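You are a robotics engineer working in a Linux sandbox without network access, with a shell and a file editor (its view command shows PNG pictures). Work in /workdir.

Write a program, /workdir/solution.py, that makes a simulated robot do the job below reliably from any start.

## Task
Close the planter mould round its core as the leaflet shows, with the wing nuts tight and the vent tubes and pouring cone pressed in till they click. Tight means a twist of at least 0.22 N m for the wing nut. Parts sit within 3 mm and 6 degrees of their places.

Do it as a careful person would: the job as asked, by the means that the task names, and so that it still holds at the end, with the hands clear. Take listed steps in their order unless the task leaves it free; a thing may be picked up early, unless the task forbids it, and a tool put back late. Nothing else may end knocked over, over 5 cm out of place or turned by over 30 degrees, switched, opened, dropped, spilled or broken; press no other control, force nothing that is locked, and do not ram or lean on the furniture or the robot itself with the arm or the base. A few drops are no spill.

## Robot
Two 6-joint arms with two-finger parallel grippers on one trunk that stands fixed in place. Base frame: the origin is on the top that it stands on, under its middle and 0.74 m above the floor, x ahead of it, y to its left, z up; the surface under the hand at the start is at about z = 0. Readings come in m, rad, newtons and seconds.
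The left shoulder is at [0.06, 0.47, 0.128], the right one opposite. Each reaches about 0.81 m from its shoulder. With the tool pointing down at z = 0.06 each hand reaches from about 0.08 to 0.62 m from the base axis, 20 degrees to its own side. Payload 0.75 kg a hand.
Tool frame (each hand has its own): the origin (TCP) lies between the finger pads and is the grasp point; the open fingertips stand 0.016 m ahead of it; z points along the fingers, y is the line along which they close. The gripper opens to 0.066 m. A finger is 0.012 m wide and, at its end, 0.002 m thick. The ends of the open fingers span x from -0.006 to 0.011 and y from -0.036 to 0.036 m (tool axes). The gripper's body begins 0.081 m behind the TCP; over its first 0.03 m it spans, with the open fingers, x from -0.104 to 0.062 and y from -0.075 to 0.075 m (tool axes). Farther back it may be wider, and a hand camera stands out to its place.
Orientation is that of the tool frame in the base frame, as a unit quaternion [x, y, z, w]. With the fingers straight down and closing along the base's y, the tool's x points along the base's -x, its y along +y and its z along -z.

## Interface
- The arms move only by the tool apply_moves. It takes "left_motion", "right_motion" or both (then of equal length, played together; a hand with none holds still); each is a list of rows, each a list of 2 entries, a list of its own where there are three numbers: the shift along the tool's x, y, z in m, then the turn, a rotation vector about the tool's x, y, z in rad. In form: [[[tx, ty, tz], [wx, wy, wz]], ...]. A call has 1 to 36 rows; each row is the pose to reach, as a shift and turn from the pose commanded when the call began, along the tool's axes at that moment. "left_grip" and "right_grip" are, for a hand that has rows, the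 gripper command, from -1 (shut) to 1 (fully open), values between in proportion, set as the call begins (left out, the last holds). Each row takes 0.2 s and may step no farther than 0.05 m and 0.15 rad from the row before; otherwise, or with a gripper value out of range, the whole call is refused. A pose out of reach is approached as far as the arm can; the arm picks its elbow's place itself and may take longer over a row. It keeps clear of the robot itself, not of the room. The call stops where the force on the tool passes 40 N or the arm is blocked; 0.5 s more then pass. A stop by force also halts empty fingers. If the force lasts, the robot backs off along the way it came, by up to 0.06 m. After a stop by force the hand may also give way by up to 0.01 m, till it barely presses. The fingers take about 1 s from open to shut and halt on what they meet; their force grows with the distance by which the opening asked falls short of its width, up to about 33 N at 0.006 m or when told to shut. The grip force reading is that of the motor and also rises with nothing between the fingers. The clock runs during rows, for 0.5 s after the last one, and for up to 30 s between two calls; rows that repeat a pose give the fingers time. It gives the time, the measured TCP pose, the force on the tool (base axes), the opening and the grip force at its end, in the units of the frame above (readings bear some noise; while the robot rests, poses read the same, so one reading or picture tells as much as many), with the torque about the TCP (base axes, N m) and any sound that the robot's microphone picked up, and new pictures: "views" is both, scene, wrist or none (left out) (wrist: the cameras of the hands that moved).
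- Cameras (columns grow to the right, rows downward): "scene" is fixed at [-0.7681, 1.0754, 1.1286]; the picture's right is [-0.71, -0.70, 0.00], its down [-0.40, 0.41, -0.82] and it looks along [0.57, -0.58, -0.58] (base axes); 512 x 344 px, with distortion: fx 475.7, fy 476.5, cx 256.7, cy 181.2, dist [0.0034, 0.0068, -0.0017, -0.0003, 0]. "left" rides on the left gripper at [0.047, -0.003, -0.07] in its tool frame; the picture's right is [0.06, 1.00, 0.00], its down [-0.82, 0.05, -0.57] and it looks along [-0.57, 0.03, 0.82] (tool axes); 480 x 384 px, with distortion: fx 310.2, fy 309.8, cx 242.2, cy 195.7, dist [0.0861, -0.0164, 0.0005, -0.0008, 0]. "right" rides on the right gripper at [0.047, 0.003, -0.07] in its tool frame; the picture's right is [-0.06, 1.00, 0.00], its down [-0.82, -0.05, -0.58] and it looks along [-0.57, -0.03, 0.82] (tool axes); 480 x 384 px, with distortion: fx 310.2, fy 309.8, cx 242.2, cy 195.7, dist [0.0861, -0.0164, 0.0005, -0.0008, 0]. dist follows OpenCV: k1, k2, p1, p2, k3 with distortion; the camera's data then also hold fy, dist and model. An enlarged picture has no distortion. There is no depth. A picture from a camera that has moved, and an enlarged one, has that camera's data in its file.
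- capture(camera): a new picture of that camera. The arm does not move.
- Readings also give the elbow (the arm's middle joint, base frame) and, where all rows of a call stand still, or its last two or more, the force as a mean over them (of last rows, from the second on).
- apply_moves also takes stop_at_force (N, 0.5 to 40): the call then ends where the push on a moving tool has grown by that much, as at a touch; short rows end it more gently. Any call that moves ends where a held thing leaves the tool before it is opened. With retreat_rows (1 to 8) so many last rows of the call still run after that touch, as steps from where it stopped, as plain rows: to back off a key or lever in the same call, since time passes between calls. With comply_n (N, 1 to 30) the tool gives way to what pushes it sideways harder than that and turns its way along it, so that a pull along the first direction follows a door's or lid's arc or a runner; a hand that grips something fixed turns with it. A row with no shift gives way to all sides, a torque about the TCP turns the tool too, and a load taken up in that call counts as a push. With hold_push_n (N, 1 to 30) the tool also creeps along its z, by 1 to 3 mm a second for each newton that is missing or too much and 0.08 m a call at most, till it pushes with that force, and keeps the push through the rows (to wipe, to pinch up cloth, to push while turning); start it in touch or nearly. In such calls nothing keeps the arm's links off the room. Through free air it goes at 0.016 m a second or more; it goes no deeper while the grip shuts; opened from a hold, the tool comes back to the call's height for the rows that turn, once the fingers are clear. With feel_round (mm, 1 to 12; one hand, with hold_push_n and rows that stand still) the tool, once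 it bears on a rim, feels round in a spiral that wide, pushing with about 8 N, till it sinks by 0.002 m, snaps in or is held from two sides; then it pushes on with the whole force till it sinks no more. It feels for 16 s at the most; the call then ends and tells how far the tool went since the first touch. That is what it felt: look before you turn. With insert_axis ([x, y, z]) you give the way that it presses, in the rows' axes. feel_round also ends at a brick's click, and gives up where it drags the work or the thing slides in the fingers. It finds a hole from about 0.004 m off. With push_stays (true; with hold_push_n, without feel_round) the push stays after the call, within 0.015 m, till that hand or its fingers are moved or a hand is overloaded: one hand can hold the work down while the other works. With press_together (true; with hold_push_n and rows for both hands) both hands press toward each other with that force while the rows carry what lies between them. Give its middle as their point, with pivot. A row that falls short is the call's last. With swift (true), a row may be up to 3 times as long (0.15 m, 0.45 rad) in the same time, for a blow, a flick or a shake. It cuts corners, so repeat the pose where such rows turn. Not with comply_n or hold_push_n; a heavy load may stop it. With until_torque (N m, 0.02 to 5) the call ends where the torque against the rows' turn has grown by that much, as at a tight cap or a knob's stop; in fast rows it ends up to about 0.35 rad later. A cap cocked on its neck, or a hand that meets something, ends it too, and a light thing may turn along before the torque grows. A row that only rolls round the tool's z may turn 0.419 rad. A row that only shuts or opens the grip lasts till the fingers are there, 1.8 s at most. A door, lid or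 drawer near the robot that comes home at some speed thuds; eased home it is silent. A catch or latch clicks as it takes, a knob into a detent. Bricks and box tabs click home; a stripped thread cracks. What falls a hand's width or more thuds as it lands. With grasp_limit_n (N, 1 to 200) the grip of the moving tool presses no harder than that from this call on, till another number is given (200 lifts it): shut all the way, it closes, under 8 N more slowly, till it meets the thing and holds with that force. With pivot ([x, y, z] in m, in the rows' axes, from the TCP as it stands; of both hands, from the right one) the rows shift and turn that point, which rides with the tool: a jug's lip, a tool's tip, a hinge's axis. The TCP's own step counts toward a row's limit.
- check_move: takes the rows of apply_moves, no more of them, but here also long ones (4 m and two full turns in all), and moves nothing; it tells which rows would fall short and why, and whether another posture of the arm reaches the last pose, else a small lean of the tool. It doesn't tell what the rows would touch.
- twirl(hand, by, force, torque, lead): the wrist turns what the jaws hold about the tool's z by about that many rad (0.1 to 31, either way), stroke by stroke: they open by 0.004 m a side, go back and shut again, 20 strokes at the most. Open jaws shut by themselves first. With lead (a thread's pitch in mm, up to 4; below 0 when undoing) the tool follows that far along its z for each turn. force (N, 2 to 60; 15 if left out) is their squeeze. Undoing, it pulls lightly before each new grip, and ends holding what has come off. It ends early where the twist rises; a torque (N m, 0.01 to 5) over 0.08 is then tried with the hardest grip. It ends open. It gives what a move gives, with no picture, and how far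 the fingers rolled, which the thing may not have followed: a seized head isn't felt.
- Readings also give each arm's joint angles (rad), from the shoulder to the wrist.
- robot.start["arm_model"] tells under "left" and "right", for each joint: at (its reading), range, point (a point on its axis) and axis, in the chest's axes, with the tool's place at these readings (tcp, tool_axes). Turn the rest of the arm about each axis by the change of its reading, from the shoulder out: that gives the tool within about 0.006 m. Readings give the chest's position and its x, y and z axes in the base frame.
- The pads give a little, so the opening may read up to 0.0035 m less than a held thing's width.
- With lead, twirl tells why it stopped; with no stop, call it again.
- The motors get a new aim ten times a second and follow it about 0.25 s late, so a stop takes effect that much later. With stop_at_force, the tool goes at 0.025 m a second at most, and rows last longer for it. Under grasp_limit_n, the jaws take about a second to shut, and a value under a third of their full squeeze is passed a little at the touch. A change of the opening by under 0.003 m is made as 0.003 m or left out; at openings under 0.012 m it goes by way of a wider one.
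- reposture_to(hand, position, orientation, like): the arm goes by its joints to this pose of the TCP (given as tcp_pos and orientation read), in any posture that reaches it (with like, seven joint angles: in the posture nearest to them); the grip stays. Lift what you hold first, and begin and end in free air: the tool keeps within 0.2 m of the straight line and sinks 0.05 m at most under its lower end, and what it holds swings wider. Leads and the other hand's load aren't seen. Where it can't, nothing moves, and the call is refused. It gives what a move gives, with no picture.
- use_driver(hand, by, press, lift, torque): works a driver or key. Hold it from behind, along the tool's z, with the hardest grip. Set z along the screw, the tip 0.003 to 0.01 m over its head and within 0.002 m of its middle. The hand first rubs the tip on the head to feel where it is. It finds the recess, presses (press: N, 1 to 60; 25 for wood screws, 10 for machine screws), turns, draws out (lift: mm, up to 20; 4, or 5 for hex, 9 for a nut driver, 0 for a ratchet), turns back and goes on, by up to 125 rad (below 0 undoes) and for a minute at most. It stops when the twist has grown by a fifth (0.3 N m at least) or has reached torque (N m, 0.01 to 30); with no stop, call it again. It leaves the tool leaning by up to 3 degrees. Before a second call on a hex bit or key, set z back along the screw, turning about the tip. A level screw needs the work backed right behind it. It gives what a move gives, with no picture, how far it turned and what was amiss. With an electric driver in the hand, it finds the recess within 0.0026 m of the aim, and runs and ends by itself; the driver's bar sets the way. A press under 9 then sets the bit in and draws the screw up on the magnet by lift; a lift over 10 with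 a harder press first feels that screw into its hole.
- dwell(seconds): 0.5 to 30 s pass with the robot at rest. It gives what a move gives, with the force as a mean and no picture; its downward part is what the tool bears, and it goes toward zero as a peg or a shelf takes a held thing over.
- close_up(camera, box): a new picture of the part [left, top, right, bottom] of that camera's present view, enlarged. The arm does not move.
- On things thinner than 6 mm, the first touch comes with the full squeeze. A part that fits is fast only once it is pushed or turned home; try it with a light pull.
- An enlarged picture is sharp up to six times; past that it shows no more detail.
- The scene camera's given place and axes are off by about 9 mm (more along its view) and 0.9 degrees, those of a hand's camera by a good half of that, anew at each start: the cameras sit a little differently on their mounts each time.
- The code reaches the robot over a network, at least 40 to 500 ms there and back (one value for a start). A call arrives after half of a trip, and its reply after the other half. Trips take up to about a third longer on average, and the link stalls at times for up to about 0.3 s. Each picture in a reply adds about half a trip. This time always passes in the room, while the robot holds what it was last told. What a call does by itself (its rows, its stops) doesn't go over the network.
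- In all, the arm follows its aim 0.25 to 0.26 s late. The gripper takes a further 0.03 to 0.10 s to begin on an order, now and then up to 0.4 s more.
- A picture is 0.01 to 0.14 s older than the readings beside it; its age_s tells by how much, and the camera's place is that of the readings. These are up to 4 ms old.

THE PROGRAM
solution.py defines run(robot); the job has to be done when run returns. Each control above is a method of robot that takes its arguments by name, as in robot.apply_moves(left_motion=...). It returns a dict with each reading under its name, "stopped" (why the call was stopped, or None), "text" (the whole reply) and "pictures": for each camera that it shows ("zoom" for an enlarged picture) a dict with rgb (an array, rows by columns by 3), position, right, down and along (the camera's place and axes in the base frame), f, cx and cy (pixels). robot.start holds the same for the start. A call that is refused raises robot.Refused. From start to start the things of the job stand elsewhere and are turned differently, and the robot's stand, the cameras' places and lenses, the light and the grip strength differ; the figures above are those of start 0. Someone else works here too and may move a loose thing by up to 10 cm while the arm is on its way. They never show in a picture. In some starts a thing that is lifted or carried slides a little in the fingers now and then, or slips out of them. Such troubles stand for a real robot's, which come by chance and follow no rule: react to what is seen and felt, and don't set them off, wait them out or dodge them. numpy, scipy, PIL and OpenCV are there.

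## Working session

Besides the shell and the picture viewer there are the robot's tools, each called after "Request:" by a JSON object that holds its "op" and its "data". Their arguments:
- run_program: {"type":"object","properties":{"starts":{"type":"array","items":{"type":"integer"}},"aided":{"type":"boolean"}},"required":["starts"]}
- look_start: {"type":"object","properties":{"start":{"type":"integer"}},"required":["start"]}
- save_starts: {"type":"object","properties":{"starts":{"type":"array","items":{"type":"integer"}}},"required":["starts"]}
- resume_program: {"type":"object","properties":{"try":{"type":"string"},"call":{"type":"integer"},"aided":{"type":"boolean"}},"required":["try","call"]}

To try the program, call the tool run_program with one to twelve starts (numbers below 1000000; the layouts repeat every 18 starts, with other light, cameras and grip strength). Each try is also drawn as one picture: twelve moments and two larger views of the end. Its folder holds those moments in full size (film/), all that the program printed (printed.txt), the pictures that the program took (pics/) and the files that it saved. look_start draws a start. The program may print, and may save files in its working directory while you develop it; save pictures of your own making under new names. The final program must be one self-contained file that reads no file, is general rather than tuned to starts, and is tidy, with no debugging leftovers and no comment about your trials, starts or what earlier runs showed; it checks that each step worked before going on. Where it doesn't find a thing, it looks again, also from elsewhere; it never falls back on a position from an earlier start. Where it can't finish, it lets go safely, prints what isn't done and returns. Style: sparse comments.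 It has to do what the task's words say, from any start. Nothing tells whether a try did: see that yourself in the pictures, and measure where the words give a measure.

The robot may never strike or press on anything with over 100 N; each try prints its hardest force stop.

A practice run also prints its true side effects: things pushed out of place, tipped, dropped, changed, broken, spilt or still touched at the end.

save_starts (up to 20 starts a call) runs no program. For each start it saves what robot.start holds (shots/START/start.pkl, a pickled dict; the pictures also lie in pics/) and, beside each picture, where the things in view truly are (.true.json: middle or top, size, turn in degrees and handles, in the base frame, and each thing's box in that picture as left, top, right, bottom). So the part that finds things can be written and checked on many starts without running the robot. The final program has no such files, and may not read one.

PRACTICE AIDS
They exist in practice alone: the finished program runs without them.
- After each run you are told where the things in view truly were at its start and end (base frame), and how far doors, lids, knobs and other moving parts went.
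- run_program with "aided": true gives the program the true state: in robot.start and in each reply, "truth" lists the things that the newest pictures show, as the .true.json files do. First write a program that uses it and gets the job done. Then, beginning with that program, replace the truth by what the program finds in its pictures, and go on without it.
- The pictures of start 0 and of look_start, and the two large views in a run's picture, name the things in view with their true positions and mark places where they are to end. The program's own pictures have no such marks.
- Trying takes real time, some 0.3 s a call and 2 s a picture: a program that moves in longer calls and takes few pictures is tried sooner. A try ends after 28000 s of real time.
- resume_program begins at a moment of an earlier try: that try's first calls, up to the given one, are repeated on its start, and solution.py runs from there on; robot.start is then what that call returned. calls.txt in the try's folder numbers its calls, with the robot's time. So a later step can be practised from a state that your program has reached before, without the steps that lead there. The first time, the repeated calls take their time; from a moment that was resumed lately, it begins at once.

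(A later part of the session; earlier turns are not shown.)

```bash
cd /workdir; ls; ls src dev; wc -l src/*.py dev/*.py
```

```text
ck
dev
pics
runs
shots
solution.py
src
src_old
start0
tmp
dev:
__pycache__
base.py
dbg.py
eng.py
ex.py
fit_base.py
fit_finger.py
fit_lid.py
fit_parts.py
fit_plate.py
fit_plate2.py
kin0.py
lab.py
last.sh
leaf.py
mont.py
servo0.py
servo1.py
servo2.py
servo3.py
servo4.py
servo5.py
servo6.py
servo7.py
servo8.py
servo9.py
shapes.py
show7.py
show8.py
t_scene.py
test_cal.py

src:
a_geom.py
b_vision.py
c_parts.py
d_arm.py
e_fit.py
f_plan.py
g_find.py
h_hands.py
   192 src/a_geom.py
   176 src/b_vision.py
   139 src/c_parts.py
   201 src/d_arm.py
   106 src/e_fit.py
   181 src/f_plan.py
    95 src/g_find.py
   158 src/h_hands.py
    56 dev/base.py
    14 dev/dbg.py
    78 dev/eng.py
   134 dev/ex.py
    20 dev/fit_base.py
    50 dev/fit_finger.py
    13 dev/fit_lid.py
    15 dev/fit_parts.py
    15 dev/fit_plate.py
     9 dev/fit_plate2.py
    44 dev/kin0.py
    78 dev/lab.py
    16 dev/leaf.py
    15 dev/mont.py
    21 dev/servo0.py
    17 dev/servo1.py
    23 dev/servo2.py
    14 dev/servo3.py
     9 dev/servo4.py
    12 dev/servo5.py
    38 dev/servo6.py
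    26 dev/servo7.py
    17 dev/servo8.py
    31 dev/servo9.py
    82 dev/shapes.py
     5 dev/show7.py
    25 dev/show8.py
    11 dev/t_scene.py
    31 dev/test_cal.py
  2167 total
```

```bash
cd /workdir; cat src/a_geom.py src/b_vision.py src/c_parts.py
```

```text
import numpy as np
import cv2
from scipy.spatial.transform import Rotation

MM = 1e-3
DEG = np.pi / 180
EX, EY, EZ = np.eye(3)
OPEN = 0.066
inv = np.linalg.inv
norm = np.linalg.norm


# ---------------------------------------------------------------- geometry

def rot(v):
    return cv2.Rodrigues(np.array(v, float))[0]


def rotvec(R):
    return Rotation.from_matrix(R[:3, :3]).as_rotvec()


def frame(p=(0, 0, 0), R=None):
    T = np.eye(4)
    T[:3, 3] = p
    if R is not None:
        T[:3, :3] = R
    return T


def shift(x=0.0, y=0.0, z=0.0):
    return frame((x, y, z))


def turn(x=0.0, y=0.0, z=0.0):
    return frame(R=rot((x, y, z)))


def flat(x, y, yaw, z=0.0):
    return frame((x, y, z), rot((0, 0, yaw)))


def twist(v):
    return frame(v[:3], rot(v[3:6]))


def untwist(T):
    return np.r_[T[:3, 3], rotvec(T)]


def adjoint(T):
    R = T[:3, :3]
    return np.block([[R, np.cross(T[:3, 3], R.T).T], [np.zeros((3, 3)), R]])


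def apply(T, P):
    return np.asarray(P) @ T[:3, :3].T + T[:3, 3]


def unit(v):
    return v / np.maximum(norm(v, axis=-1, keepdims=True), 1e-12)


def heading(v):
    return np.arctan2(v[1], v[0])


def wrap(a, period=2 * np.pi):
    return (a + period / 2) % period - period / 2


def angle(a, b):
    return np.arccos(np.clip(unit(a) @ unit(b), -1, 1))


def swing(a, b):
    """Smallest rotation that takes direction a to b."""
    return rot(unit(np.cross(a, b)) * angle(a, b))


def about(T, point, R):
    """T turned by R (base axes) about a point."""
    return frame(point, R) @ frame(-np.asarray(point)) @ T


# ---------------------------------------------------------------- meshes

ANY, STEEL, ORANGE, YELLOW, GREEN, BLUE, BLACK, WHITE, WOOD, HOLE, LINER = range(11)


class Mesh:
    """Triangles with a colour each; edges (i, j, face, face) with the weight they get in a fit."""

    def __init__(self, V, F, C, E, W):
        self.V, self.F, self.C, self.E, self.W = V, F, C, E, W
        self.N = unit(np.cross(V[F[:, 1]] - V[F[:, 0]], V[F[:, 2]] - V[F[:, 0]]))
        a, b = E[:, 2], E[:, 3]
        self.crease = ((self.N[a] * self.N[b]).sum(1) < 0.8) | (a == b) | (C[a] != C[b])

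    def __add__(self, o):
        nv, nf = len(self.V), len(self.F)
        return Mesh(np.r_[self.V, o.V], np.r_[self.F, o.F + nv], np.r_[self.C, o.C],
                    np.r_[self.E, o.E + [nv, nv, nf, nf]], np.r_[self.W, o.W])

    def moved(self, T):
        return Mesh(apply(T, self.V), self.F, self.C, self.E, self.W)

    def round_z(self, n):
        out = self
        for k in range(1, n):
            out = out + self.moved(turn(z=2 * np.pi * k / n))
        return out


def solid(V, F, C, weight):
    """A mesh from vertices in mm; weight is a number or one for each vertex."""
    V, F = np.array(V, float) * MM, np.array(F)
    sides = {}
    for k, f in enumerate(F.tolist()):
        for i, j in zip(f, f[1:] + f[:1]):
            sides.setdefault((min(i, j), max(i, j)), []).append(k)
    E = np.array([[i, j, f[0], f[-1]] for (i, j), f in sides.items()])
    w = np.broadcast_to(np.array(weight, float), len(V))
    return Mesh(V, F, np.broadcast_to(C, len(F)), E, np.minimum(w[E[:, 0]], w[E[:, 1]]))


def lathe(profile, colour, n=32, weight=1.0):
    """Body of revolution from (r, z) points that run up the outside."""
    a = np.arange(n) * 2 * np.pi / n
    V = [(max(r, 0.01) * np.cos(t), max(r, 0.01) * np.sin(t), z) for r, z in profile for t in a]
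    colours = np.broadcast_to(colour, len(profile) - 1)
    F, C = [], []
    for k, c in enumerate(colours):
        for i in range(n):
            p, q = k * n + i, k * n + (i + 1) % n
            F += [(p, q, q + n), (p, q + n, p + n)]
            C += [c, c]
    w = np.broadcast_to(weight, len(profile)) * np.array([r > 0 for r, _ in profile])
    return solid(V, F, C, np.repeat(w, n))


def triangulate(P):
    def side(a, b, c):
        return (b[0] - a[0]) * (c[1] - a[1]) - (b[1] - a[1]) * (c[0] - a[0])
    left, out = list(range(len(P))), []
    while len(left) > 2:
        for k in range(len(left)):
            t = left[k - 2], left[k - 1], left[k]
            a, b, c = (P[i] for i in t)
            inside = any(min(side(a, b, P[m]), side(b, c, P[m]), side(c, a, P[m])) >= 0
                         for m in left if m not in t)
            if side(a, b, c) > 0 and not inside:
                break
        out.append(t)
        left.remove(t[1])
    return out


def prism(outline, z0, z1, colour, top=None, weight=1.0):
    """Upright prism on a counter-clockwise outline; colour may be given for each side."""
    n = len(outline)
    V = [(x, y, z) for z in (z0, z1) for x, y in outline]
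    colours = np.broadcast_to(colour, n)
    F, C = [], []
    for i, c in enumerate(colours):
        j = (i + 1) % n
        F += [(i, j, j + n), (i, j + n, i + n)]
        C += [c, c]
    for a, b, c in triangulate(outline):
        F += [(c, b, a), (a + n, b + n, c + n)]
        C += [colours[0] if top is None else top] * 2
    return solid(V, F, C, weight)


def box(x, y):
    return [(x, -y), (x, y), (-x, y), (-x, -y)]


def mirrored(half):
    """Closes an outline that runs counter-clockwise through y >= 0."""
    return list(half) + [(x, -y) for x, y in half[::-1]]


def surface(mesh, spacing, colours=range(11)):
    """Points spread evenly over a mesh's faces of the given colours."""
    out = []
    for a, b, c in mesh.V[mesh.F[np.isin(mesh.C, colours)]]:
        n = int(2 * max(norm(b - a), norm(c - a), norm(c - b)) / spacing) + 1
        u, v = np.triu_indices(n + 1)
        out.append(a + u[:, None] * (b - a) / n + (n - v[:, None]) * (c - a) / n)
    P = np.concatenate(out)
    return P[np.unique(np.round(P / spacing), axis=0, return_index=True)[1]]
# ---------------------------------------------------------------- pictures

def ramp(x, lo, hi):
    return np.clip((x - lo) / (hi - lo), 0, 1)


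def band(x, a, b, c, d):
    return np.minimum(ramp(x, a, b), 1 - ramp(x, c, d))


def likeness(rgb):
    """How well each pixel (0..1, table grey at 0.4) agrees with each colour class."""
    hsv = cv2.cvtColor(rgb.reshape(-1, 1, 3).astype(np.float32), cv2.COLOR_RGB2HSV)
    h, s, v = hsv.reshape(rgb.shape).transpose(rgb.ndim - 1, *range(rgb.ndim - 1))
    h = wrap(h - 120, 360) + 120
    lit = ramp(v, 0.04, 0.1)
    out = np.zeros((11,) + h.shape, np.float32)
    out[ANY] = 1
    out[STEEL] = 1 - ramp(s, 0.3, 0.7) * 0.7
    out[ORANGE] = band(h, -25, -5, 26, 33) * ramp(s, 0.18, 0.4) * lit
    out[YELLOW] = band(h, 29, 37, 58, 75) * ramp(s, 0.17, 0.33) * lit
    out[GREEN] = band(h, 80, 105, 165, 185) * ramp(s, 0.15, 0.35) * ramp(v, 0.02, 0.06)
    out[BLUE] = band(h, 190, 203, 235, 255) * ramp(s, 0.2, 0.38) * lit
    out[BLACK] = (1 - ramp(v, 0.24, 0.48)) * (1 - ramp(s * v, 0.06, 0.12))
    out[WHITE] = ramp(v, 0.2, 0.42) * (1 - ramp(s, 0.25, 0.4))
    out[WOOD] = band(h, 16, 23, 35, 42) * band(s, 0.25, 0.38, 0.7, 0.82) * lit
    out[HOLE] = 1 - 0.7 * ramp(s * v, 0.15, 0.35)
    out[LINER] = np.maximum(out[ORANGE], 0.4 * out[YELLOW])
    return out


def table_gain(rgb):
    """Factors for the colour channels that bring the grey table to 0.4."""
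    a = rgb.reshape(-1, 3)[::5].astype(float)
    grey = a[(np.ptp(a, axis=1) < 0.25 * a.max(1)) & (a.max(1) > 45)]
    return 0.4 / np.median(grey if len(grey) else a + 1, 0)


class View:
    """An undistorted picture with its pinhole data."""

    def __init__(self, pic, gain):
        self.rgb = pic["rgb"].astype(np.float32) * np.float32(gain)
        self.f, self.c = pic["f"], np.array([pic["cx"], pic["cy"]]) - 0.5
        self.size = np.array(self.rgb.shape[1::-1])
        self.smooth = cv2.GaussianBlur(self.rgb, (0, 0), 0.7)

    def project(self, P):
        return self.c + self.f * P[..., :2] / np.maximum(P[..., 2:], 1e-3)

    def rays(self, uv):
        d = (np.asarray(uv, float) - self.c) / self.f
        return np.concatenate([d, np.ones_like(d[..., :1])], -1)

    def inside(self, uv, margin=0):
        return ((uv >= margin) & (uv <= self.size - 1 - margin)).all(-1)

    def sample(self, uv):
        grid = uv.reshape(len(uv), -1, 2).astype(np.float32)
        out = cv2.remap(self.smooth, grid, None, cv2.INTER_LINEAR, borderMode=cv2.BORDER_REPLICATE)
        return out.reshape(uv.shape[:-1] + (3,))


class Stage:
    """Meshes placed in a camera's frame, for ray casting."""

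    def __init__(self, placed):
        tri, colour = [], []
        for mesh, T in placed:
            t = apply(T, mesh.V)[mesh.F]
            keep = (((mesh.N @ T[:3, :3].T) * t[:, 0]).sum(1) < 0) & (t[:, :, 2].min(1) > 0.004)
            tri.append(t[keep])
            colour.append(mesh.C[keep])
        tri = np.concatenate(tri)
        self.colour = np.concatenate(colour)
        self.w = 1 / tri[:, :, 2]
        self.xy = tri[:, :, :2] * self.w[:, :, None]
        self.lo, self.hi = self.xy.min(1).astype(np.float32), self.xy.max(1).astype(np.float32)

    def cast(self, xy):
        """Depth and colour of the nearest face along each ray (x, y, 1)."""
        near = np.nonzero(((self.hi >= xy.min(0)) & (self.lo <= xy.max(0))).all(1))[0]
        lo, hi = self.lo[near], self.hi[near]
        x, y = xy.astype(np.float32).T[:, :, None]
        i, k = np.nonzero((x >= lo[:, 0]) & (x <= hi[:, 0]) & (y >= lo[:, 1]) & (y <= hi[:, 1]))
        k = near[k]
        d = self.xy[k] - xy[i, None]
        b = d[:, [1, 2, 0], 0] * d[:, [2, 0, 1], 1] - d[:, [1, 2, 0], 1] * d[:, [2, 0, 1], 0]
        hit = (b <= 0).all(1) & (b.sum(1) < 0)
        i, k, b = i[hit], k[hit], b[hit]
        w = (b * self.w[k]).sum(1) / b.sum(1)
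        order = np.argsort(w)
        depth, colour = np.full(len(xy), np.inf), np.full(len(xy), ANY)
        depth[i[order]], colour[i[order]] = 1 / w[order], self.colour[k[order]]
        return depth, colour


class Edges:
    """Points on a mesh's visible edges and the picture's edges near each of them."""

    def __init__(self, view, mesh, T, stage, reach, count=260):
        self.view = view
        V = apply(T, mesh.V)
        facing = ((mesh.N @ T[:3, :3].T) * V[mesh.F[:, 0]]).sum(1) < 0
        i, j, a, b = mesh.E.T
        use = (facing[a] != facing[b]) | (mesh.crease & facing[a])
        use = np.nonzero(use & (mesh.W > 0) & (np.maximum(V[i, 2], V[j, 2]) > 0.02))[0]
        length = norm(view.project(V[i[use]]) - view.project(V[j[use]]), axis=1)
        ends = np.r_[0, np.cumsum(np.minimum(length, 1500))]
        at = np.arange(1.0, ends[-1], max(4.0, ends[-1] / (8 * count)))
        k = np.searchsorted(ends, at, "right") - 1
        edge, t = use[k], (at - ends[k]) / (ends[k + 1] - ends[k])
        A, B = V[i[edge]], V[j[edge]]
        P = A + t[:, None] * (B - A)
        uv = view.project(P)
        along = unit(view.project(P + 1e-4 * unit(B - A)) - uv)
        normal = along[:, ::-1] * [1, -1]
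        ok = np.nonzero(view.inside(uv, 4) & (P[:, 2] > 0.02))[0]
        sides = np.zeros((2, len(P)), int)
        if len(ok):
            rays = np.concatenate([view.rays(uv[ok] + s * normal[ok]) for s in (-1.5, 1.5, 0)])
            depth, colour = (x.reshape(3, -1) for x in stage.cast(rays[:, :2]))
            sides[:, ok] = colour[:2]
            ok = ok[depth[2] > P[ok, 2] - 4e-4]
        ok = ok[np.unique(np.linspace(0, len(ok) - 1, min(count, len(ok))).astype(int))]
        self.edge, self.t, self.sides = edge[ok], t[ok], sides[:, ok]
        self.P, self.uv, self.normal = apply(inv(T), P[ok]), uv[ok], normal[ok]
        self.weight = mesh.W[self.edge]
        self.offsets = self.scores = np.zeros((0, 5))
        self.sure = np.zeros(len(ok))
        if len(ok):
            self.search(along[ok], int(reach))

    def search(self, along, reach):
        s = np.arange(-reach - 4, reach + 5)
        across = self.uv[:, None] + s[:, None] * self.normal[:, None]
        line = self.view.sample(across[:, None] + np.arange(-2, 3)[:, None, None] * along[:, None, None])
        line = line.mean(1)
        tone = np.sqrt(line + 0.01)
        g = norm(tone[:, 2:] - tone[:, :-2], axis=2)
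        before, peak, after = g[:, 2:-4], g[:, 3:-3], g[:, 4:-2]
        like, rows = likeness(line), np.arange(len(line))
        a, b = self.sides
        fit_a, fit_b = like[a, rows], like[b, rows]
        agree = fit_a[:, 1:-7] * fit_b[:, 7:-1]
        for colour, other, stray in ((a, b, fit_a[:, 7:-1]), (b, a, fit_b[:, 1:-7])):
            marked = np.isin(colour, (ORANGE, YELLOW, GREEN, BLUE)) & np.isin(other, (ANY, STEEL, BLACK))
            agree = agree * (1 - 0.85 * stray * marked[:, None])
        score = peak ** 2 / (peak ** 2 + 0.03 ** 2) * (0.03 + agree) * (peak >= before) * (peak > after)
        score *= self.view.inside(across[:, 4:-4], 2)
        best = np.argsort(-score, 1)[:, :5]
        lo, mid, hi = (np.take_along_axis(x, best, 1) for x in (before, peak, after))
        self.offsets = best - reach + np.clip(0.5 * (hi - lo) / (2 * mid - lo - hi + 1e-9), -0.5, 0.5)
        self.scores = np.take_along_axis(score, best, 1)

    def match(self, P, sigma):
        """For points P in the camera's frame: pixels to go along the normal, and how sure that is."""
        gone = ((self.view.project(P) - self.uv) * self.normal).sum(1)
        d = self.offsets - gone[:, None]
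        p = self.scores * np.exp(-0.5 * (d / sigma) ** 2)
        total = p.sum(1)
        return (p * d).sum(1) / (total + 1e-12), total / (total + 0.12)

    def equations(self, T, sigma):
        """Normal equations for a small motion (shift, turn) of the mesh in its own frame."""
        P = apply(T, self.P)
        d, sure = self.match(P, sigma)
        n = np.c_[self.normal, -(self.normal * P[:, :2]).sum(1) / P[:, 2]] * (self.view.f / P[:, 2:])
        n = n @ T[:3, :3]
        J = np.c_[n, np.cross(self.P, n)]
        w = sure * self.weight / (4 + sigma ** 2 + (0.5 * MM * self.view.f / P[:, 2]) ** 2)
        self.sure = sure
        return J.T @ (J * w[:, None]), J.T @ (d * w)

    def quality(self):
        return (self.sure @ self.weight) / (self.weight.sum() + 3)
# ---------------------------------------------------------------- the parts (sizes in mm)

QUARTER_TURN = np.pi / 2
DOWN = turn(y=np.pi)
TIP = 0.016


def plate_mesh():
    slab = lathe([(148.5, 0), (148.5, 17), (147.1, 18), (0, 18)], STEEL, 4, [0.2, 0, 0.3, 0])
    disc = lathe([(54.15, 18), (52.35, 23.5), (0, 23.5)], ORANGE, 48)
    pin = lathe([(5.5, 23.5), (5.5, 37), (3.9, 41), (0, 41)], STEEL, 16)
    post = prism([(7.47 * np.cos(a), 7.47 * np.sin(a)) for a in np.arange(6) * np.pi / 3], 18, 108.1, STEEL)
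    post += lathe([(3.87, 108.1), (3.87, 122), (1.8, 126.4), (0, 126.4)], STEEL, 12)
    peg = lathe([(3.85, 18), (3.85, 26), (1.9, 30), (0, 30)], STEEL, 12)
    corner = post.moved(shift(94 * MM)) + peg.moved(shift(72 * MM))
    return (slab + corner.round_z(4)).moved(turn(z=np.pi / 4)) + disc + pin


def quarter_mesh():
    a = np.linspace(-0.784, 0.784, 13)
    wall = [(62 * np.cos(t), 62 * np.sin(t)) for t in a] + [(55 * np.cos(t), 55 * np.sin(t)) for t in a[::-1]]
    mesh = prism(wall, 0, 89.8, [YELLOW] * 12 + [LINER] * 14, ORANGE, ([1] * 14 + [0.1] * 11 + [1]) * 2)
    mesh.V[:13, :2] *= 61 / 62
    flange = [(61.7, 0.1), (83.8, 0.1), (83.8, 6.5), (78.3, 6.5), (78.3, 4.3), (61.7, 4.3)]
    mesh += prism(flange, 0, 89.3, [ORANGE] + [YELLOW] * 5, YELLOW).moved(turn(z=-np.pi / 4))
    mesh += prism([(x, -y) for x, y in flange[::-1]], 0, 89.3, YELLOW).moved(turn(z=np.pi / 4))
    mesh += prism(mirrored([(83, 3.7), (81.2, 7.9), (77, 9.7), (60.5, 11.8)]), 0, 5, YELLOW)
    return mesh + lathe([(4.5, 5.05), (4.2, 5.05), (0, 5.05)], [YELLOW, HOLE], 16, [0, 1, 0]).moved(shift(72 * MM))


def clip_mesh():
    half = [(8.3, 7.6), (8.07, 8.75), (7.42, 9.72), (6.45, 10.37), (5.3, 10.6), (-8.23, 10.6),
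            (-8.23, 5.4), (-5.25, 5.4), (-5.25, 7.75), (2.1, 7.75)]
    return prism(mirrored(half), 0, 84, BLACK)


def lid_mesh():
    z = 7.95
    corner = lathe([(4.9, z), (4.6, z), (0, z)], [YELLOW, HOLE], 16, [0, 1, 0]).moved(shift(66.47 * MM, 66.47 * MM))
    vent = lathe([(7.8, z), (5.4, z), (4, z), (0, z)], [BLUE, YELLOW, HOLE], 16).moved(shift(43 * MM))
    boss = lathe([(16, 7.9), (16, 30), (8.4, 30), (8.4, 7.9)], WHITE, 32, [1, 1, 1, 0])
    return prism(box(78, 78), 0, 7.9, YELLOW) + (corner + vent).round_z(4) + boss


def nut_mesh():
    hub = lathe([(4.2, 11), (4.2, 0), (9.2, 0), (7, 11), (4.2, 11)], STEEL, 20)
    wing = prism([(8.3, 2.2), (11.8, 2.8), (19.8, 11), (19.8, 19.6), (19.1, 21.3), (17.6, 22.7), (14.9, 22.9),
                  (12.2, 22.2), (6.3, 11.2)], -1.7, 1.7, STEEL)
    return hub + wing.moved(turn(x=QUARTER_TURN)).round_z(2)


FINGER_RINGS = ((-73, -30, 27, 8, 30), (-50, -30, 27, 6.5, 27), (-30, -19.15, 16.35, 4.61, 22.7),
                (16, -2.5, 7.5, -0.09, 1.55))


def finger_mesh(side):
    V = [(x, side * y, z) for z, a, b, c, d in FINGER_RINGS for x, y in ((b, c), (b, d), (a, d), (a, c))]
    F = prism(box(1, 1), 0, 1, BLACK).F
    F = np.concatenate([F[:8], F[:8] + 4, F[:8] + 8, F[9::2] + 8])
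    mesh = solid(V, F[:, ::side], BLACK, 1.0)
    mesh.W[mesh.E[:, 1] < 12] = 0
    return mesh


FINGERS = finger_mesh(1), finger_mesh(-1)


def fingers(gap):
    mesh = FINGERS[0].moved(shift(y=gap / 2)) + FINGERS[1].moved(shift(y=-gap / 2))
    mesh.crease[:] = False
    return mesh


class Grip:
    """A way to hold a part: the tool's pose in the part's frame.

    The fingers close level along `yaw`; a positive `lean` brings the camera over the part. Angles in degrees.
    `cost` says how poorly the camera then sees the part go in.
    """

    def __init__(self, point, yaw, lean, width, room, beyond, cost=0.0):
        self.point = np.array([2.5, 0, 16 - beyond]) * MM
        self.pose = (frame(np.array(point) * MM) @ turn(z=(yaw - 90) * DEG) @ DOWN @ turn(y=lean * DEG)
                     @ frame(-self.point))
        self.width, self.opening, self.cost = width * MM, min(OPEN, (width + 2 * room) * MM), cost


def pinches(point, yaws, leans, width, room, beyond):
    return [Grip(point, yaw, lean, width, room, beyond, cost) for yaw in yaws for lean, cost in leans.items()]


def wall_grips():
    costs = {(0, 0): 0, (0, 15): 0.2, (15, 0): 0.5, (15, 15): 0.3, (15, 28): 1.2, (28, 15): 1.5, (28, 28): 2,
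             (-15, 0): 1.5, (-15, -10): 2.5, (-30, 0): 8}
    grips = []
    for (lean, aside), cost in costs.items():
        for a, flip in ((-aside, 0), (aside, 180)):
            grips.append(Grip((58.5 * np.cos(a * DEG), 58.5 * np.sin(a * DEG), 77), a + flip, lean, 7, 5, 4, cost))
    return grips


class Kind:
    """order: how many turns about z look the same (0: all); clue: what marks it in a picture;
    lying: the poses, besides upright, in which it can rest on the table."""

    def __init__(self, name, mesh, order, count, clue, grips=(), lying=()):
        self.name, self.mesh, self.order, self.count, self.clue = name, mesh, order, count, clue
        self.grips, self.points = list(grips), surface(mesh, 0.007)
        self.centre = (mesh.V.min(0) + mesh.V.max(0)) / 2
        self.size = np.ptp(mesh.V, axis=0)
        self.rests = []
        for T in [np.eye(4)] + list(lying):
            self.rests.append(shift(*-apply(T, self.centre)[:2], -apply(T, mesh.V)[:, 2].min()) @ T)


ROUND = range(0, 360, 20)
MILD = {0: 0, 15: 0.2, 30: 0.8, -15: 1, -30: 3}
SIDEWAYS = {90: 0.3, 75: 0, 60: 0, 50: 0.3, 40: 1, -50: 3, -60: 3, -75: 3, -90: 3}
ON_ITS_SIDE = [turn(x=QUARTER_TURN)]

PLATE = Kind("plate", plate_mesh(), 4, 1, [ORANGE])
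CORE = Kind("core", lathe([(0, 0), (28.4, 0), (26, 66), (23.5, 69), (0, 69)], GREEN, 32), 0, 1, [GREEN],
            pinches((0, 0, 54), ROUND, MILD, 53, 7, 4))
QUARTER = Kind("quarter", quarter_mesh(), 1, 4, [ORANGE, YELLOW], wall_grips())
CLIP = Kind("clip", clip_mesh(), 1, 4, [BLACK],
            pinches((0, 0, 73), (90, 270), {0: 0, 15: 0, 30: 0.5, 45: 1, -15: 3, -30: 8}, 21.2, 5, 4)
            + pinches((0, 0, 73), (0, 180), {0: 1, 15: 1, 30: 1.5, 45: 2}, 16.5, 5, 4))
LID = Kind("lid", lid_mesh(), 4, 1, [YELLOW], pinches((0, 0, 18), ROUND, MILD, 32, 8, 4))
NUT = Kind("wing nut", nut_mesh(), 2, 4, [STEEL], pinches((0, 0, 15), (0, 180), SIDEWAYS, 39.6, 7, 5), ON_ITS_SIDE)
TUBE = Kind("vent tube", lathe([(3, 10), (3, 0), (3.01, 0), (3.75, 1.5), (3.75, 7.07), (6.35, 7.07), (6.35, 49),
                                (4, 49), (4, 30)], BLUE, 20, [0, 0.3, 1, 1, 1, 1, 1, 0.3, 0]), 0, 4, [BLUE],
            pinches((0, 0, 36), (0, 180), SIDEWAYS, 12.7, 7, 3.5), ON_ITS_SIDE)
CONE = Kind("pouring cone", lathe([(0, 0), (7, 0), (8.26, 2), (8.26, 15.4), (14.05, 15.4), (14.05, 19.5), (26, 41.2),
                                   (26, 55.2), (24.3, 55.2), (24.3, 41.2), (5, 19.5)], WHITE, 32,
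                                  [0, 1, 1, 1, 1, 1, 1, 1, 1, 0, 0]), 0, 1, [WHITE],
            pinches((0, 0, 46), ROUND, MILD, 52, 7, 3), [turn(x=65 * DEG)])
BLOCK = Kind("block", prism(box(104, 20), 0, 20, WOOD), 2, 2, [WOOD])
LEAFLET = Kind("leaflet", prism([(1.5, h) for h in range(0, 298, 27)] + [(-1.5, 297), (-1.5, 0)], -210, 210, WHITE)
               .moved(turn(y=30 * DEG) @ turn(x=QUARTER_TURN)), 1, 1, [WHITE])
```

```bash
cd /workdir; cat src/d_arm.py src/e_fit.py
```

```text
# ---------------------------------------------------------------- arms

UPPER, FORE, HAND = np.array([0.05955, 0, 0.3]), 0.3, 0.1997
NUDGE = 0.011       # a joint takes no notice of a much smaller change of its command
SUBSETS = [np.nonzero([k >> j & 1 for j in range(6)])[0] for k in range(1, 64)]
JOINTS = [0, 1, 3, 4, 5, 6]


def spin(axis, a):
    R = np.zeros(np.shape(a) + (3, 3))
    i, j = (axis + 1) % 3, (axis + 2) % 3
    R[..., axis, axis] = 1
    R[..., i, i] = R[..., j, j] = np.cos(a)
    R[..., j, i], R[..., i, j] = np.sin(a), -np.sin(a)
    return R


def frames(p, R):
    T = np.zeros(R.shape[:-2] + (4, 4))
    T[..., :3, :3], T[..., :3, 3], T[..., 3, 3] = R, p, 1
    return T


def camera_frame(pic):
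    u, _, vt = np.linalg.svd(np.c_[pic["right"], pic["down"], pic["along"]])
    return frame(pic["position"], u @ vt)


class Arm:
    """One arm. Joint angles q are the true ones: the readings plus the calibrated offsets."""

    def __init__(self, robot, side):
        self.robot, self.side = robot, side
        model = robot.start["arm_model"][side]
        self.shoulder = np.add(model["point"][1], robot.start["chest position"])
        self.limits = np.array(model["range"])[JOINTS]
        self.offset, self.sag, self.way = np.zeros((3, 6))
        self.read(robot.start)
        self.forget()
        self.nominal = inv(self.tool) @ camera_frame(robot.start["pictures"][side])
        self.mount = self.nominal
        self.opening, self.held, self.gain = self.gap, None, table_gain(robot.start["pictures"][side]["rgb"])

    def chain(self, q):
        """Elbow, wrist and tool pose."""
        base = spin(2, q[..., 0])
        fore = base @ spin(1, q[..., 1] + q[..., 2] - np.pi / 2)
        R = fore @ spin(0, q[..., 3]) @ spin(1, q[..., 4] + np.pi / 2) @ spin(2, q[..., 5])
        elbow = self.shoulder + base @ spin(1, q[..., 1]) @ UPPER
        wrist = elbow + FORE * fore[..., 0]
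        return elbow, wrist, frames(wrist + HAND * R[..., 2], R)

    def fk(self, q):
        return self.chain(q)[2]

    def ik(self, T):
        w = T[..., :3, 3] - HAND * T[..., :3, 2] - self.shoulder
        yaw, rise = np.arctan2(w[..., 1], w[..., 0]), np.arctan2(w[..., 2], norm(w[..., :2], axis=-1))
        d, a = norm(w, axis=-1), norm(UPPER)
        upper = np.pi / 2 - rise - np.arccos(np.clip((a * a + d * d - FORE ** 2) / (2 * a * d), -1, 1))
        upper -= np.arctan2(UPPER[0], UPPER[2])
        pitch = np.arccos(np.clip((FORE ** 2 + d * d - a * a) / (2 * FORE * d), -1, 1)) - rise
        M = np.swapaxes(spin(2, yaw) @ spin(1, pitch), -1, -2) @ T[..., :3, :3]
        return np.stack([yaw, upper, pitch + np.pi / 2 - upper, np.arctan2(M[..., 1, 2], -M[..., 2, 2]),
                         np.arccos(np.clip(M[..., 0, 2], -1, 1)), np.arctan2(M[..., 0, 1], -M[..., 0, 0])], -1)

    def ease(self, q):
        """How far a posture is from the joints' stops, from singular postures and from the hand meeting the arm."""
        read = q - self.offset
        stops = np.minimum(read - self.limits[:, 0], self.limits[:, 1] - read).min(-1) - 0.04
        bend, roll = np.sin(q[..., 4]), q[..., 5]
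        housing = np.arccos((bend * (25 * abs(np.sin(roll)) - 107 * np.cos(roll)) - 67 * np.cos(q[..., 4])) / 129)
        own = np.minimum.reduce([q[..., 2] - 0.4, 2.7 - q[..., 2], q[..., 4] - 0.3, 2.6 - abs(q[..., 3]),
                                 housing - 0.45])
        return np.minimum(stops, own)

    def read(self, reply):
        get = lambda name: reply[self.side + "_" + name]
        self.q = self.ik(frame(get("tcp_pos"), Rotation.from_quat(get("orientation")).as_matrix())) + self.offset
        self.tool = self.fk(self.q)
        self.gap, self.squeeze = get("finger_gap"), get("gripper_force")
        self.force, self.torque = np.array(get("ft_force")), np.array(get("torque"))
        self.reply = reply

    def call(self, name, **args):
        reply = getattr(self.robot, name)(**args)
        self.read(reply)
        return reply

    def rows(self, commands, step):
        """Rows through the joint commands, for as far as one call goes, and the commands that are left."""
        origin, rows, last = inv(self.fk(self.command)), [], np.zeros(6)
        commands = list(commands)
        while commands and len(rows) < 32 and norm(last[3:]) < 2.4:
            share = 1.0
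            while True:
                q = self.command + share * (commands[0] - self.command)
                row = untwist(origin @ self.fk(q))
                excess = max(norm(row[:3] - last[:3]) / step, norm(row[3:] - last[3:]) / min(0.14, 12 * step))
                if excess <= 1:
                    break
                share /= np.ceil(excess)
            if share == 1.0:
                commands.pop(0)
            rows.append([row[:3].tolist(), row[3:].tolist()])
            self.command, last = q, row
        return rows, commands

    def send(self, commands, step=0.045, opening=None, **args):
        """False if the robot stopped early."""
        if opening is not None:
            self.opening = opening
            args[self.side + "_grip"] = float(np.clip(2 * opening / OPEN - 1, -1, 1))
        while len(commands):
            rows, commands = self.rows(commands, step)
            if self.call("apply_moves", **{self.side + "_motion": rows}, **args)["stopped"]:
                self.forget()
                return False
        return True

    def aim(self, q, way):
        """The command at which the joints, moving the given way, come to rest at q despite weight and friction."""
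        upper = UPPER[0] * np.cos(q[1]) + UPPER[2] * np.sin(q[1])
        pitch = q[1] + q[2] - np.pi / 2
        fore = FORE * np.cos(pitch)
        hand = HAND * (np.cos(pitch) * np.cos(q[4]) - np.sin(pitch) * np.sin(q[4]) * np.cos(q[3]))
        shoulder, elbow = upper + 0.64 * fore + 0.21 * hand, fore + 0.37 * hand
        friction = np.array([4.8, 2.6 + 29.6 * abs(shoulder), 7.2 + 8 * elbow, 3.7, 3.1, 6])
        weight = np.array([0, -52.3 * shoulder, -35.5 * elbow, 9 * np.sin(q[3]) * np.sin(q[4]), -20 * hand, 0])
        return q - self.offset + self.sag + 1e-3 * (weight + way * friction)

    def forget(self):
        """For after the robot has changed the commanded pose by itself."""
        self.way = np.zeros(6)
        self.command, self.lost = self.aim(self.q, self.way), True

    def sync(self):
        """Makes the commanded pose known again; in free air only."""
        if self.lost:
            T = self.fk(self.command)
            try:
                self.call("reposture_to", hand=self.side, position=T[:3, 3].tolist(),
                          orientation=Rotation.from_matrix(T[:3, :3]).as_quat().tolist(),
                          like=list(self.reply[self.side + "_joint angles"]))
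                self.lost = False
            except self.robot.Refused:
                pass

    def learn(self, moved, gain):
        if not self.lost:
            self.sag = self.sag + gain * moved * np.clip(self.command - self.aim(self.q, self.way), -0.015, 0.015)

    def follow(self, path, touching=False, **args):
        """Goes through joint angles, leading each joint by its friction."""
        commands, at, command, run = [], self.q, self.command, np.zeros(6)
        for q in path:
            moves = abs(q - at) > 0.004
            way = np.where(moves, np.sign(q - at), self.way)
            if not commands:
                commands.append(command + 0.8 * (self.aim(at, way) - self.aim(at, self.way)))
            run = np.where(way == self.way, run, 0) + moves * abs(q - at)
            at, command, self.way = np.where(moves, q, at), np.where(moves, self.aim(q, way), command), way
            commands.append(command)
        done = self.send(commands, **args)
        if done and not touching:
            self.learn(run > NUDGE, 0.25)
        return done

    def jacobian(self, point):
        q = self.q + 1e-5 * np.eye(6)
        return np.array([np.r_[apply(T, point) - apply(self.tool, point), rotvec(T @ inv(self.tool))]
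                         for T in self.fk(q)]).T / 1e-5

    def error(self, T, point=(0, 0, 0)):
        """The shift of a point of the tool and the turn that are missing to pose T, in base axes."""
        return np.r_[apply(T, point) - apply(self.tool, point), rotvec(T @ inv(self.tool))]

    def settle(self, T, point=(0, 0, 0), level=0.5 * MM, height=1.5 * MM, tilt=0.8 * DEG, tries=10):
        """Each move of a joint ends a little off by chance, so only the joints that matter are moved again."""
        weight = 1 / np.array([level, level, height, tilt, tilt, tilt])
        for _ in range(tries):
            e = weight * self.error(T, point)
            if max(norm(e[:2]), abs(e[2]), norm(e[3:])) < 1:
                return True
            J = weight[:, None] * self.jacobian(point)
            plans = []
            for joints in SUBSETS:
                d = np.linalg.lstsq(J[:, joints], e, rcond=None)[0]
                plans.append((norm(e - J[:, joints] @ d) ** 2 + (0.0018 * norm(J[:, joints])) ** 2, joints, d))
            _, joints, d = min(plans, key=lambda plan: plan[0])
            change = np.zeros(6)
            change[joints] = d
            moved = change != 0
            self.way = np.where(moved, np.sign(change), self.way)
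            command = np.where(moved, self.aim(self.q + change, self.way), self.command)
            short = moved & ((command - self.command) * self.way < NUDGE)
            back = np.where(short, np.minimum(command * self.way, self.command * self.way) - NUDGE, 0) * self.way
            back = np.where(short, back, self.command)
            if self.send([back, back, command] if short.any() else [command]):
                self.learn(moved, 0.4)
        return False
# ---------------------------------------------------------------- fitting models to pictures

class Shot:
    """A picture of a wrist camera with the joint readings it was taken at, or of the scene camera."""

    def __init__(self, arm, pic):
        self.arm, self.view = arm, View(pic, arm.gain if arm else table_gain(pic["rgb"]))
        self.given, self.fingers = camera_frame(pic), []
        if arm:
            self.gap, self.read = arm.gap, arm.ik(self.given @ inv(arm.nominal))
            self.fingers = [(fingers(arm.gap), inv(arm.mount))]

    def tool(self):
        return self.arm.fk(self.read + self.arm.offset)

    def camera(self):
        return self.tool() @ self.arm.mount if self.arm else self.given

    def pixels(self, P):
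        return self.view.project(apply(inv(self.camera()), P))


class Fit:
    """The pose near a guess at which a mesh's edges lie on the pictures' edges.

    The guess is good to `spread` (shift in mm, turn in degrees) in the frame `axes`;
    `error` is how far off an edge may be at first; `around` lists what, besides the fingers, can hide the mesh.
    """

    def __init__(self, mesh, guess, shots, axes, spread, error, around=(), count=220):
        cameras = [inv(shot.camera()) for shot in shots]
        scale = [shot.view.f / norm(apply(C @ guess, mesh.V.mean(0))) for shot, C in zip(shots, cameras)]
        others = [[] if around is None else shot.fingers + [(m, C @ T) for m, T in around]
                  for shot, C in zip(shots, cameras)]
        weight = 1 / (np.array(spread) * np.repeat([MM, DEG], 3))
        pose = guess
        while True:
            sigmas = [max(1.3, error * s) for s in scale]
            self.edges = [Edges(shot.view, mesh, C @ pose, Stage([(mesh, C @ pose)] + hiding), 2.5 * sigma + 1, count)
                          for shot, C, hiding, sigma in zip(shots, cameras, others, sigmas)]
            for share in (1, 0.85, 0.7, 0.6):
                terms = [e.equations(C @ pose, max(1.3, share * sigma))
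                         for e, C, sigma in zip(self.edges, cameras, sigmas)]
                self.information, g = (sum(t) for t in zip(*terms))
                J = weight[:, None] * adjoint(inv(axes) @ pose)
                r = weight * untwist(inv(axes) @ pose @ inv(guess) @ axes)
                pose = pose @ twist(np.linalg.solve(self.information + J.T @ J, g - J.T @ r))
            if max(sigmas) < 2.5:
                break
            error *= 0.42
        self.pose, self.seen = pose, sum(e.weight.sum() for e in self.edges)
        self.quality = sum(e.sure @ e.weight for e in self.edges) / (self.seen + 3)


def root(information, shift_floor, turn_floor):
    """Whitening matrix for a fit's error, with a floor under its precision."""
    covariance = inv(information + 1e-3 * np.eye(6)) + np.diag(np.repeat([shift_floor, turn_floor], 3) ** 2)
    return np.linalg.cholesky(inv(covariance)).T


class Calibration:
    """Finds the arms' joint offsets and camera mounts from views of the plate and of the fingers."""

    def __init__(self, arms):
        self.arms, self.origin, self.plate = arms, np.eye(4), np.eye(4)
        self.x = np.zeros(30)
        self.spread = np.r_[np.tile(np.r_[[2 * DEG] * 6, 4 * MM, 4 * MM, 6 * MM, [0.6 * DEG] * 3], 2),
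                            0.1, 0.1, 0.3 * MM, 0.05 * DEG, 0.05 * DEG, 1]
        self.plates, self.hands = [], []

    def add_plate(self, shot, fit):
        if not self.plates:
            self.origin = flat(*fit.pose[:2, 3], heading(fit.pose[:, 0]))
        self.plates.append((shot, inv(shot.camera()) @ fit.pose, root(fit.information, 0.2 * MM, 0.06 * DEG)))
        self.solve()

    def add_fingers(self, arm, shots):
        tool = shots[0].tool()
        for error in (4 * MM, 1.5 * MM, 0.6 * MM, 0.3 * MM):
            seen = []
            for shot in shots:
                tool = shot.tool()
                fit = Fit(fingers(shot.gap), tool, [shot], tool, (4, 4, 6, 1, 1, 1), error, None, 120)
                seen.append((arm, inv(shot.camera()) @ fit.pose, root(fit.information, 0.3 * MM, 0.3 * DEG)))
            self.hands = [h for h in self.hands if h[0] is not arm] + seen
            self.solve()

    def residuals(self, x):
        for arm, own in zip(self.arms, x[:24].reshape(2, 12)):
            arm.offset, arm.mount = own[:6], arm.nominal @ twist(own[6:])
        self.plate = self.origin @ twist(x[24:])
        out = [W @ untwist(inv(T) @ inv(shot.camera()) @ self.plate) for shot, T, W in self.plates]
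        return np.array(out + [W @ untwist(inv(T) @ inv(arm.mount)) for arm, T, W in self.hands])

    def solve(self):
        before = [arm.offset.copy() for arm in self.arms]
        for _ in range(4):
            r = self.residuals(self.x)
            J = np.stack([self.residuals(self.x + 1e-6 * e) - r for e in np.eye(30)], -1) * 1e6
            w = 1 / (1 + (r ** 2).sum(1) / (40 + 3 * np.median((r ** 2).sum(1))))
            H = np.einsum("nij,nik,n->jk", J, J, w) + np.diag(self.spread ** -2)
            self.x = self.x - np.linalg.solve(H, np.einsum("nij,ni,n->j", J, r, w) + self.x / self.spread ** 2)
        self.misfit = norm(self.residuals(self.x), axis=1)
        for arm, old in zip(self.arms, before):
            arm.q = arm.q + arm.offset - old
            arm.tool = arm.fk(arm.q)
```

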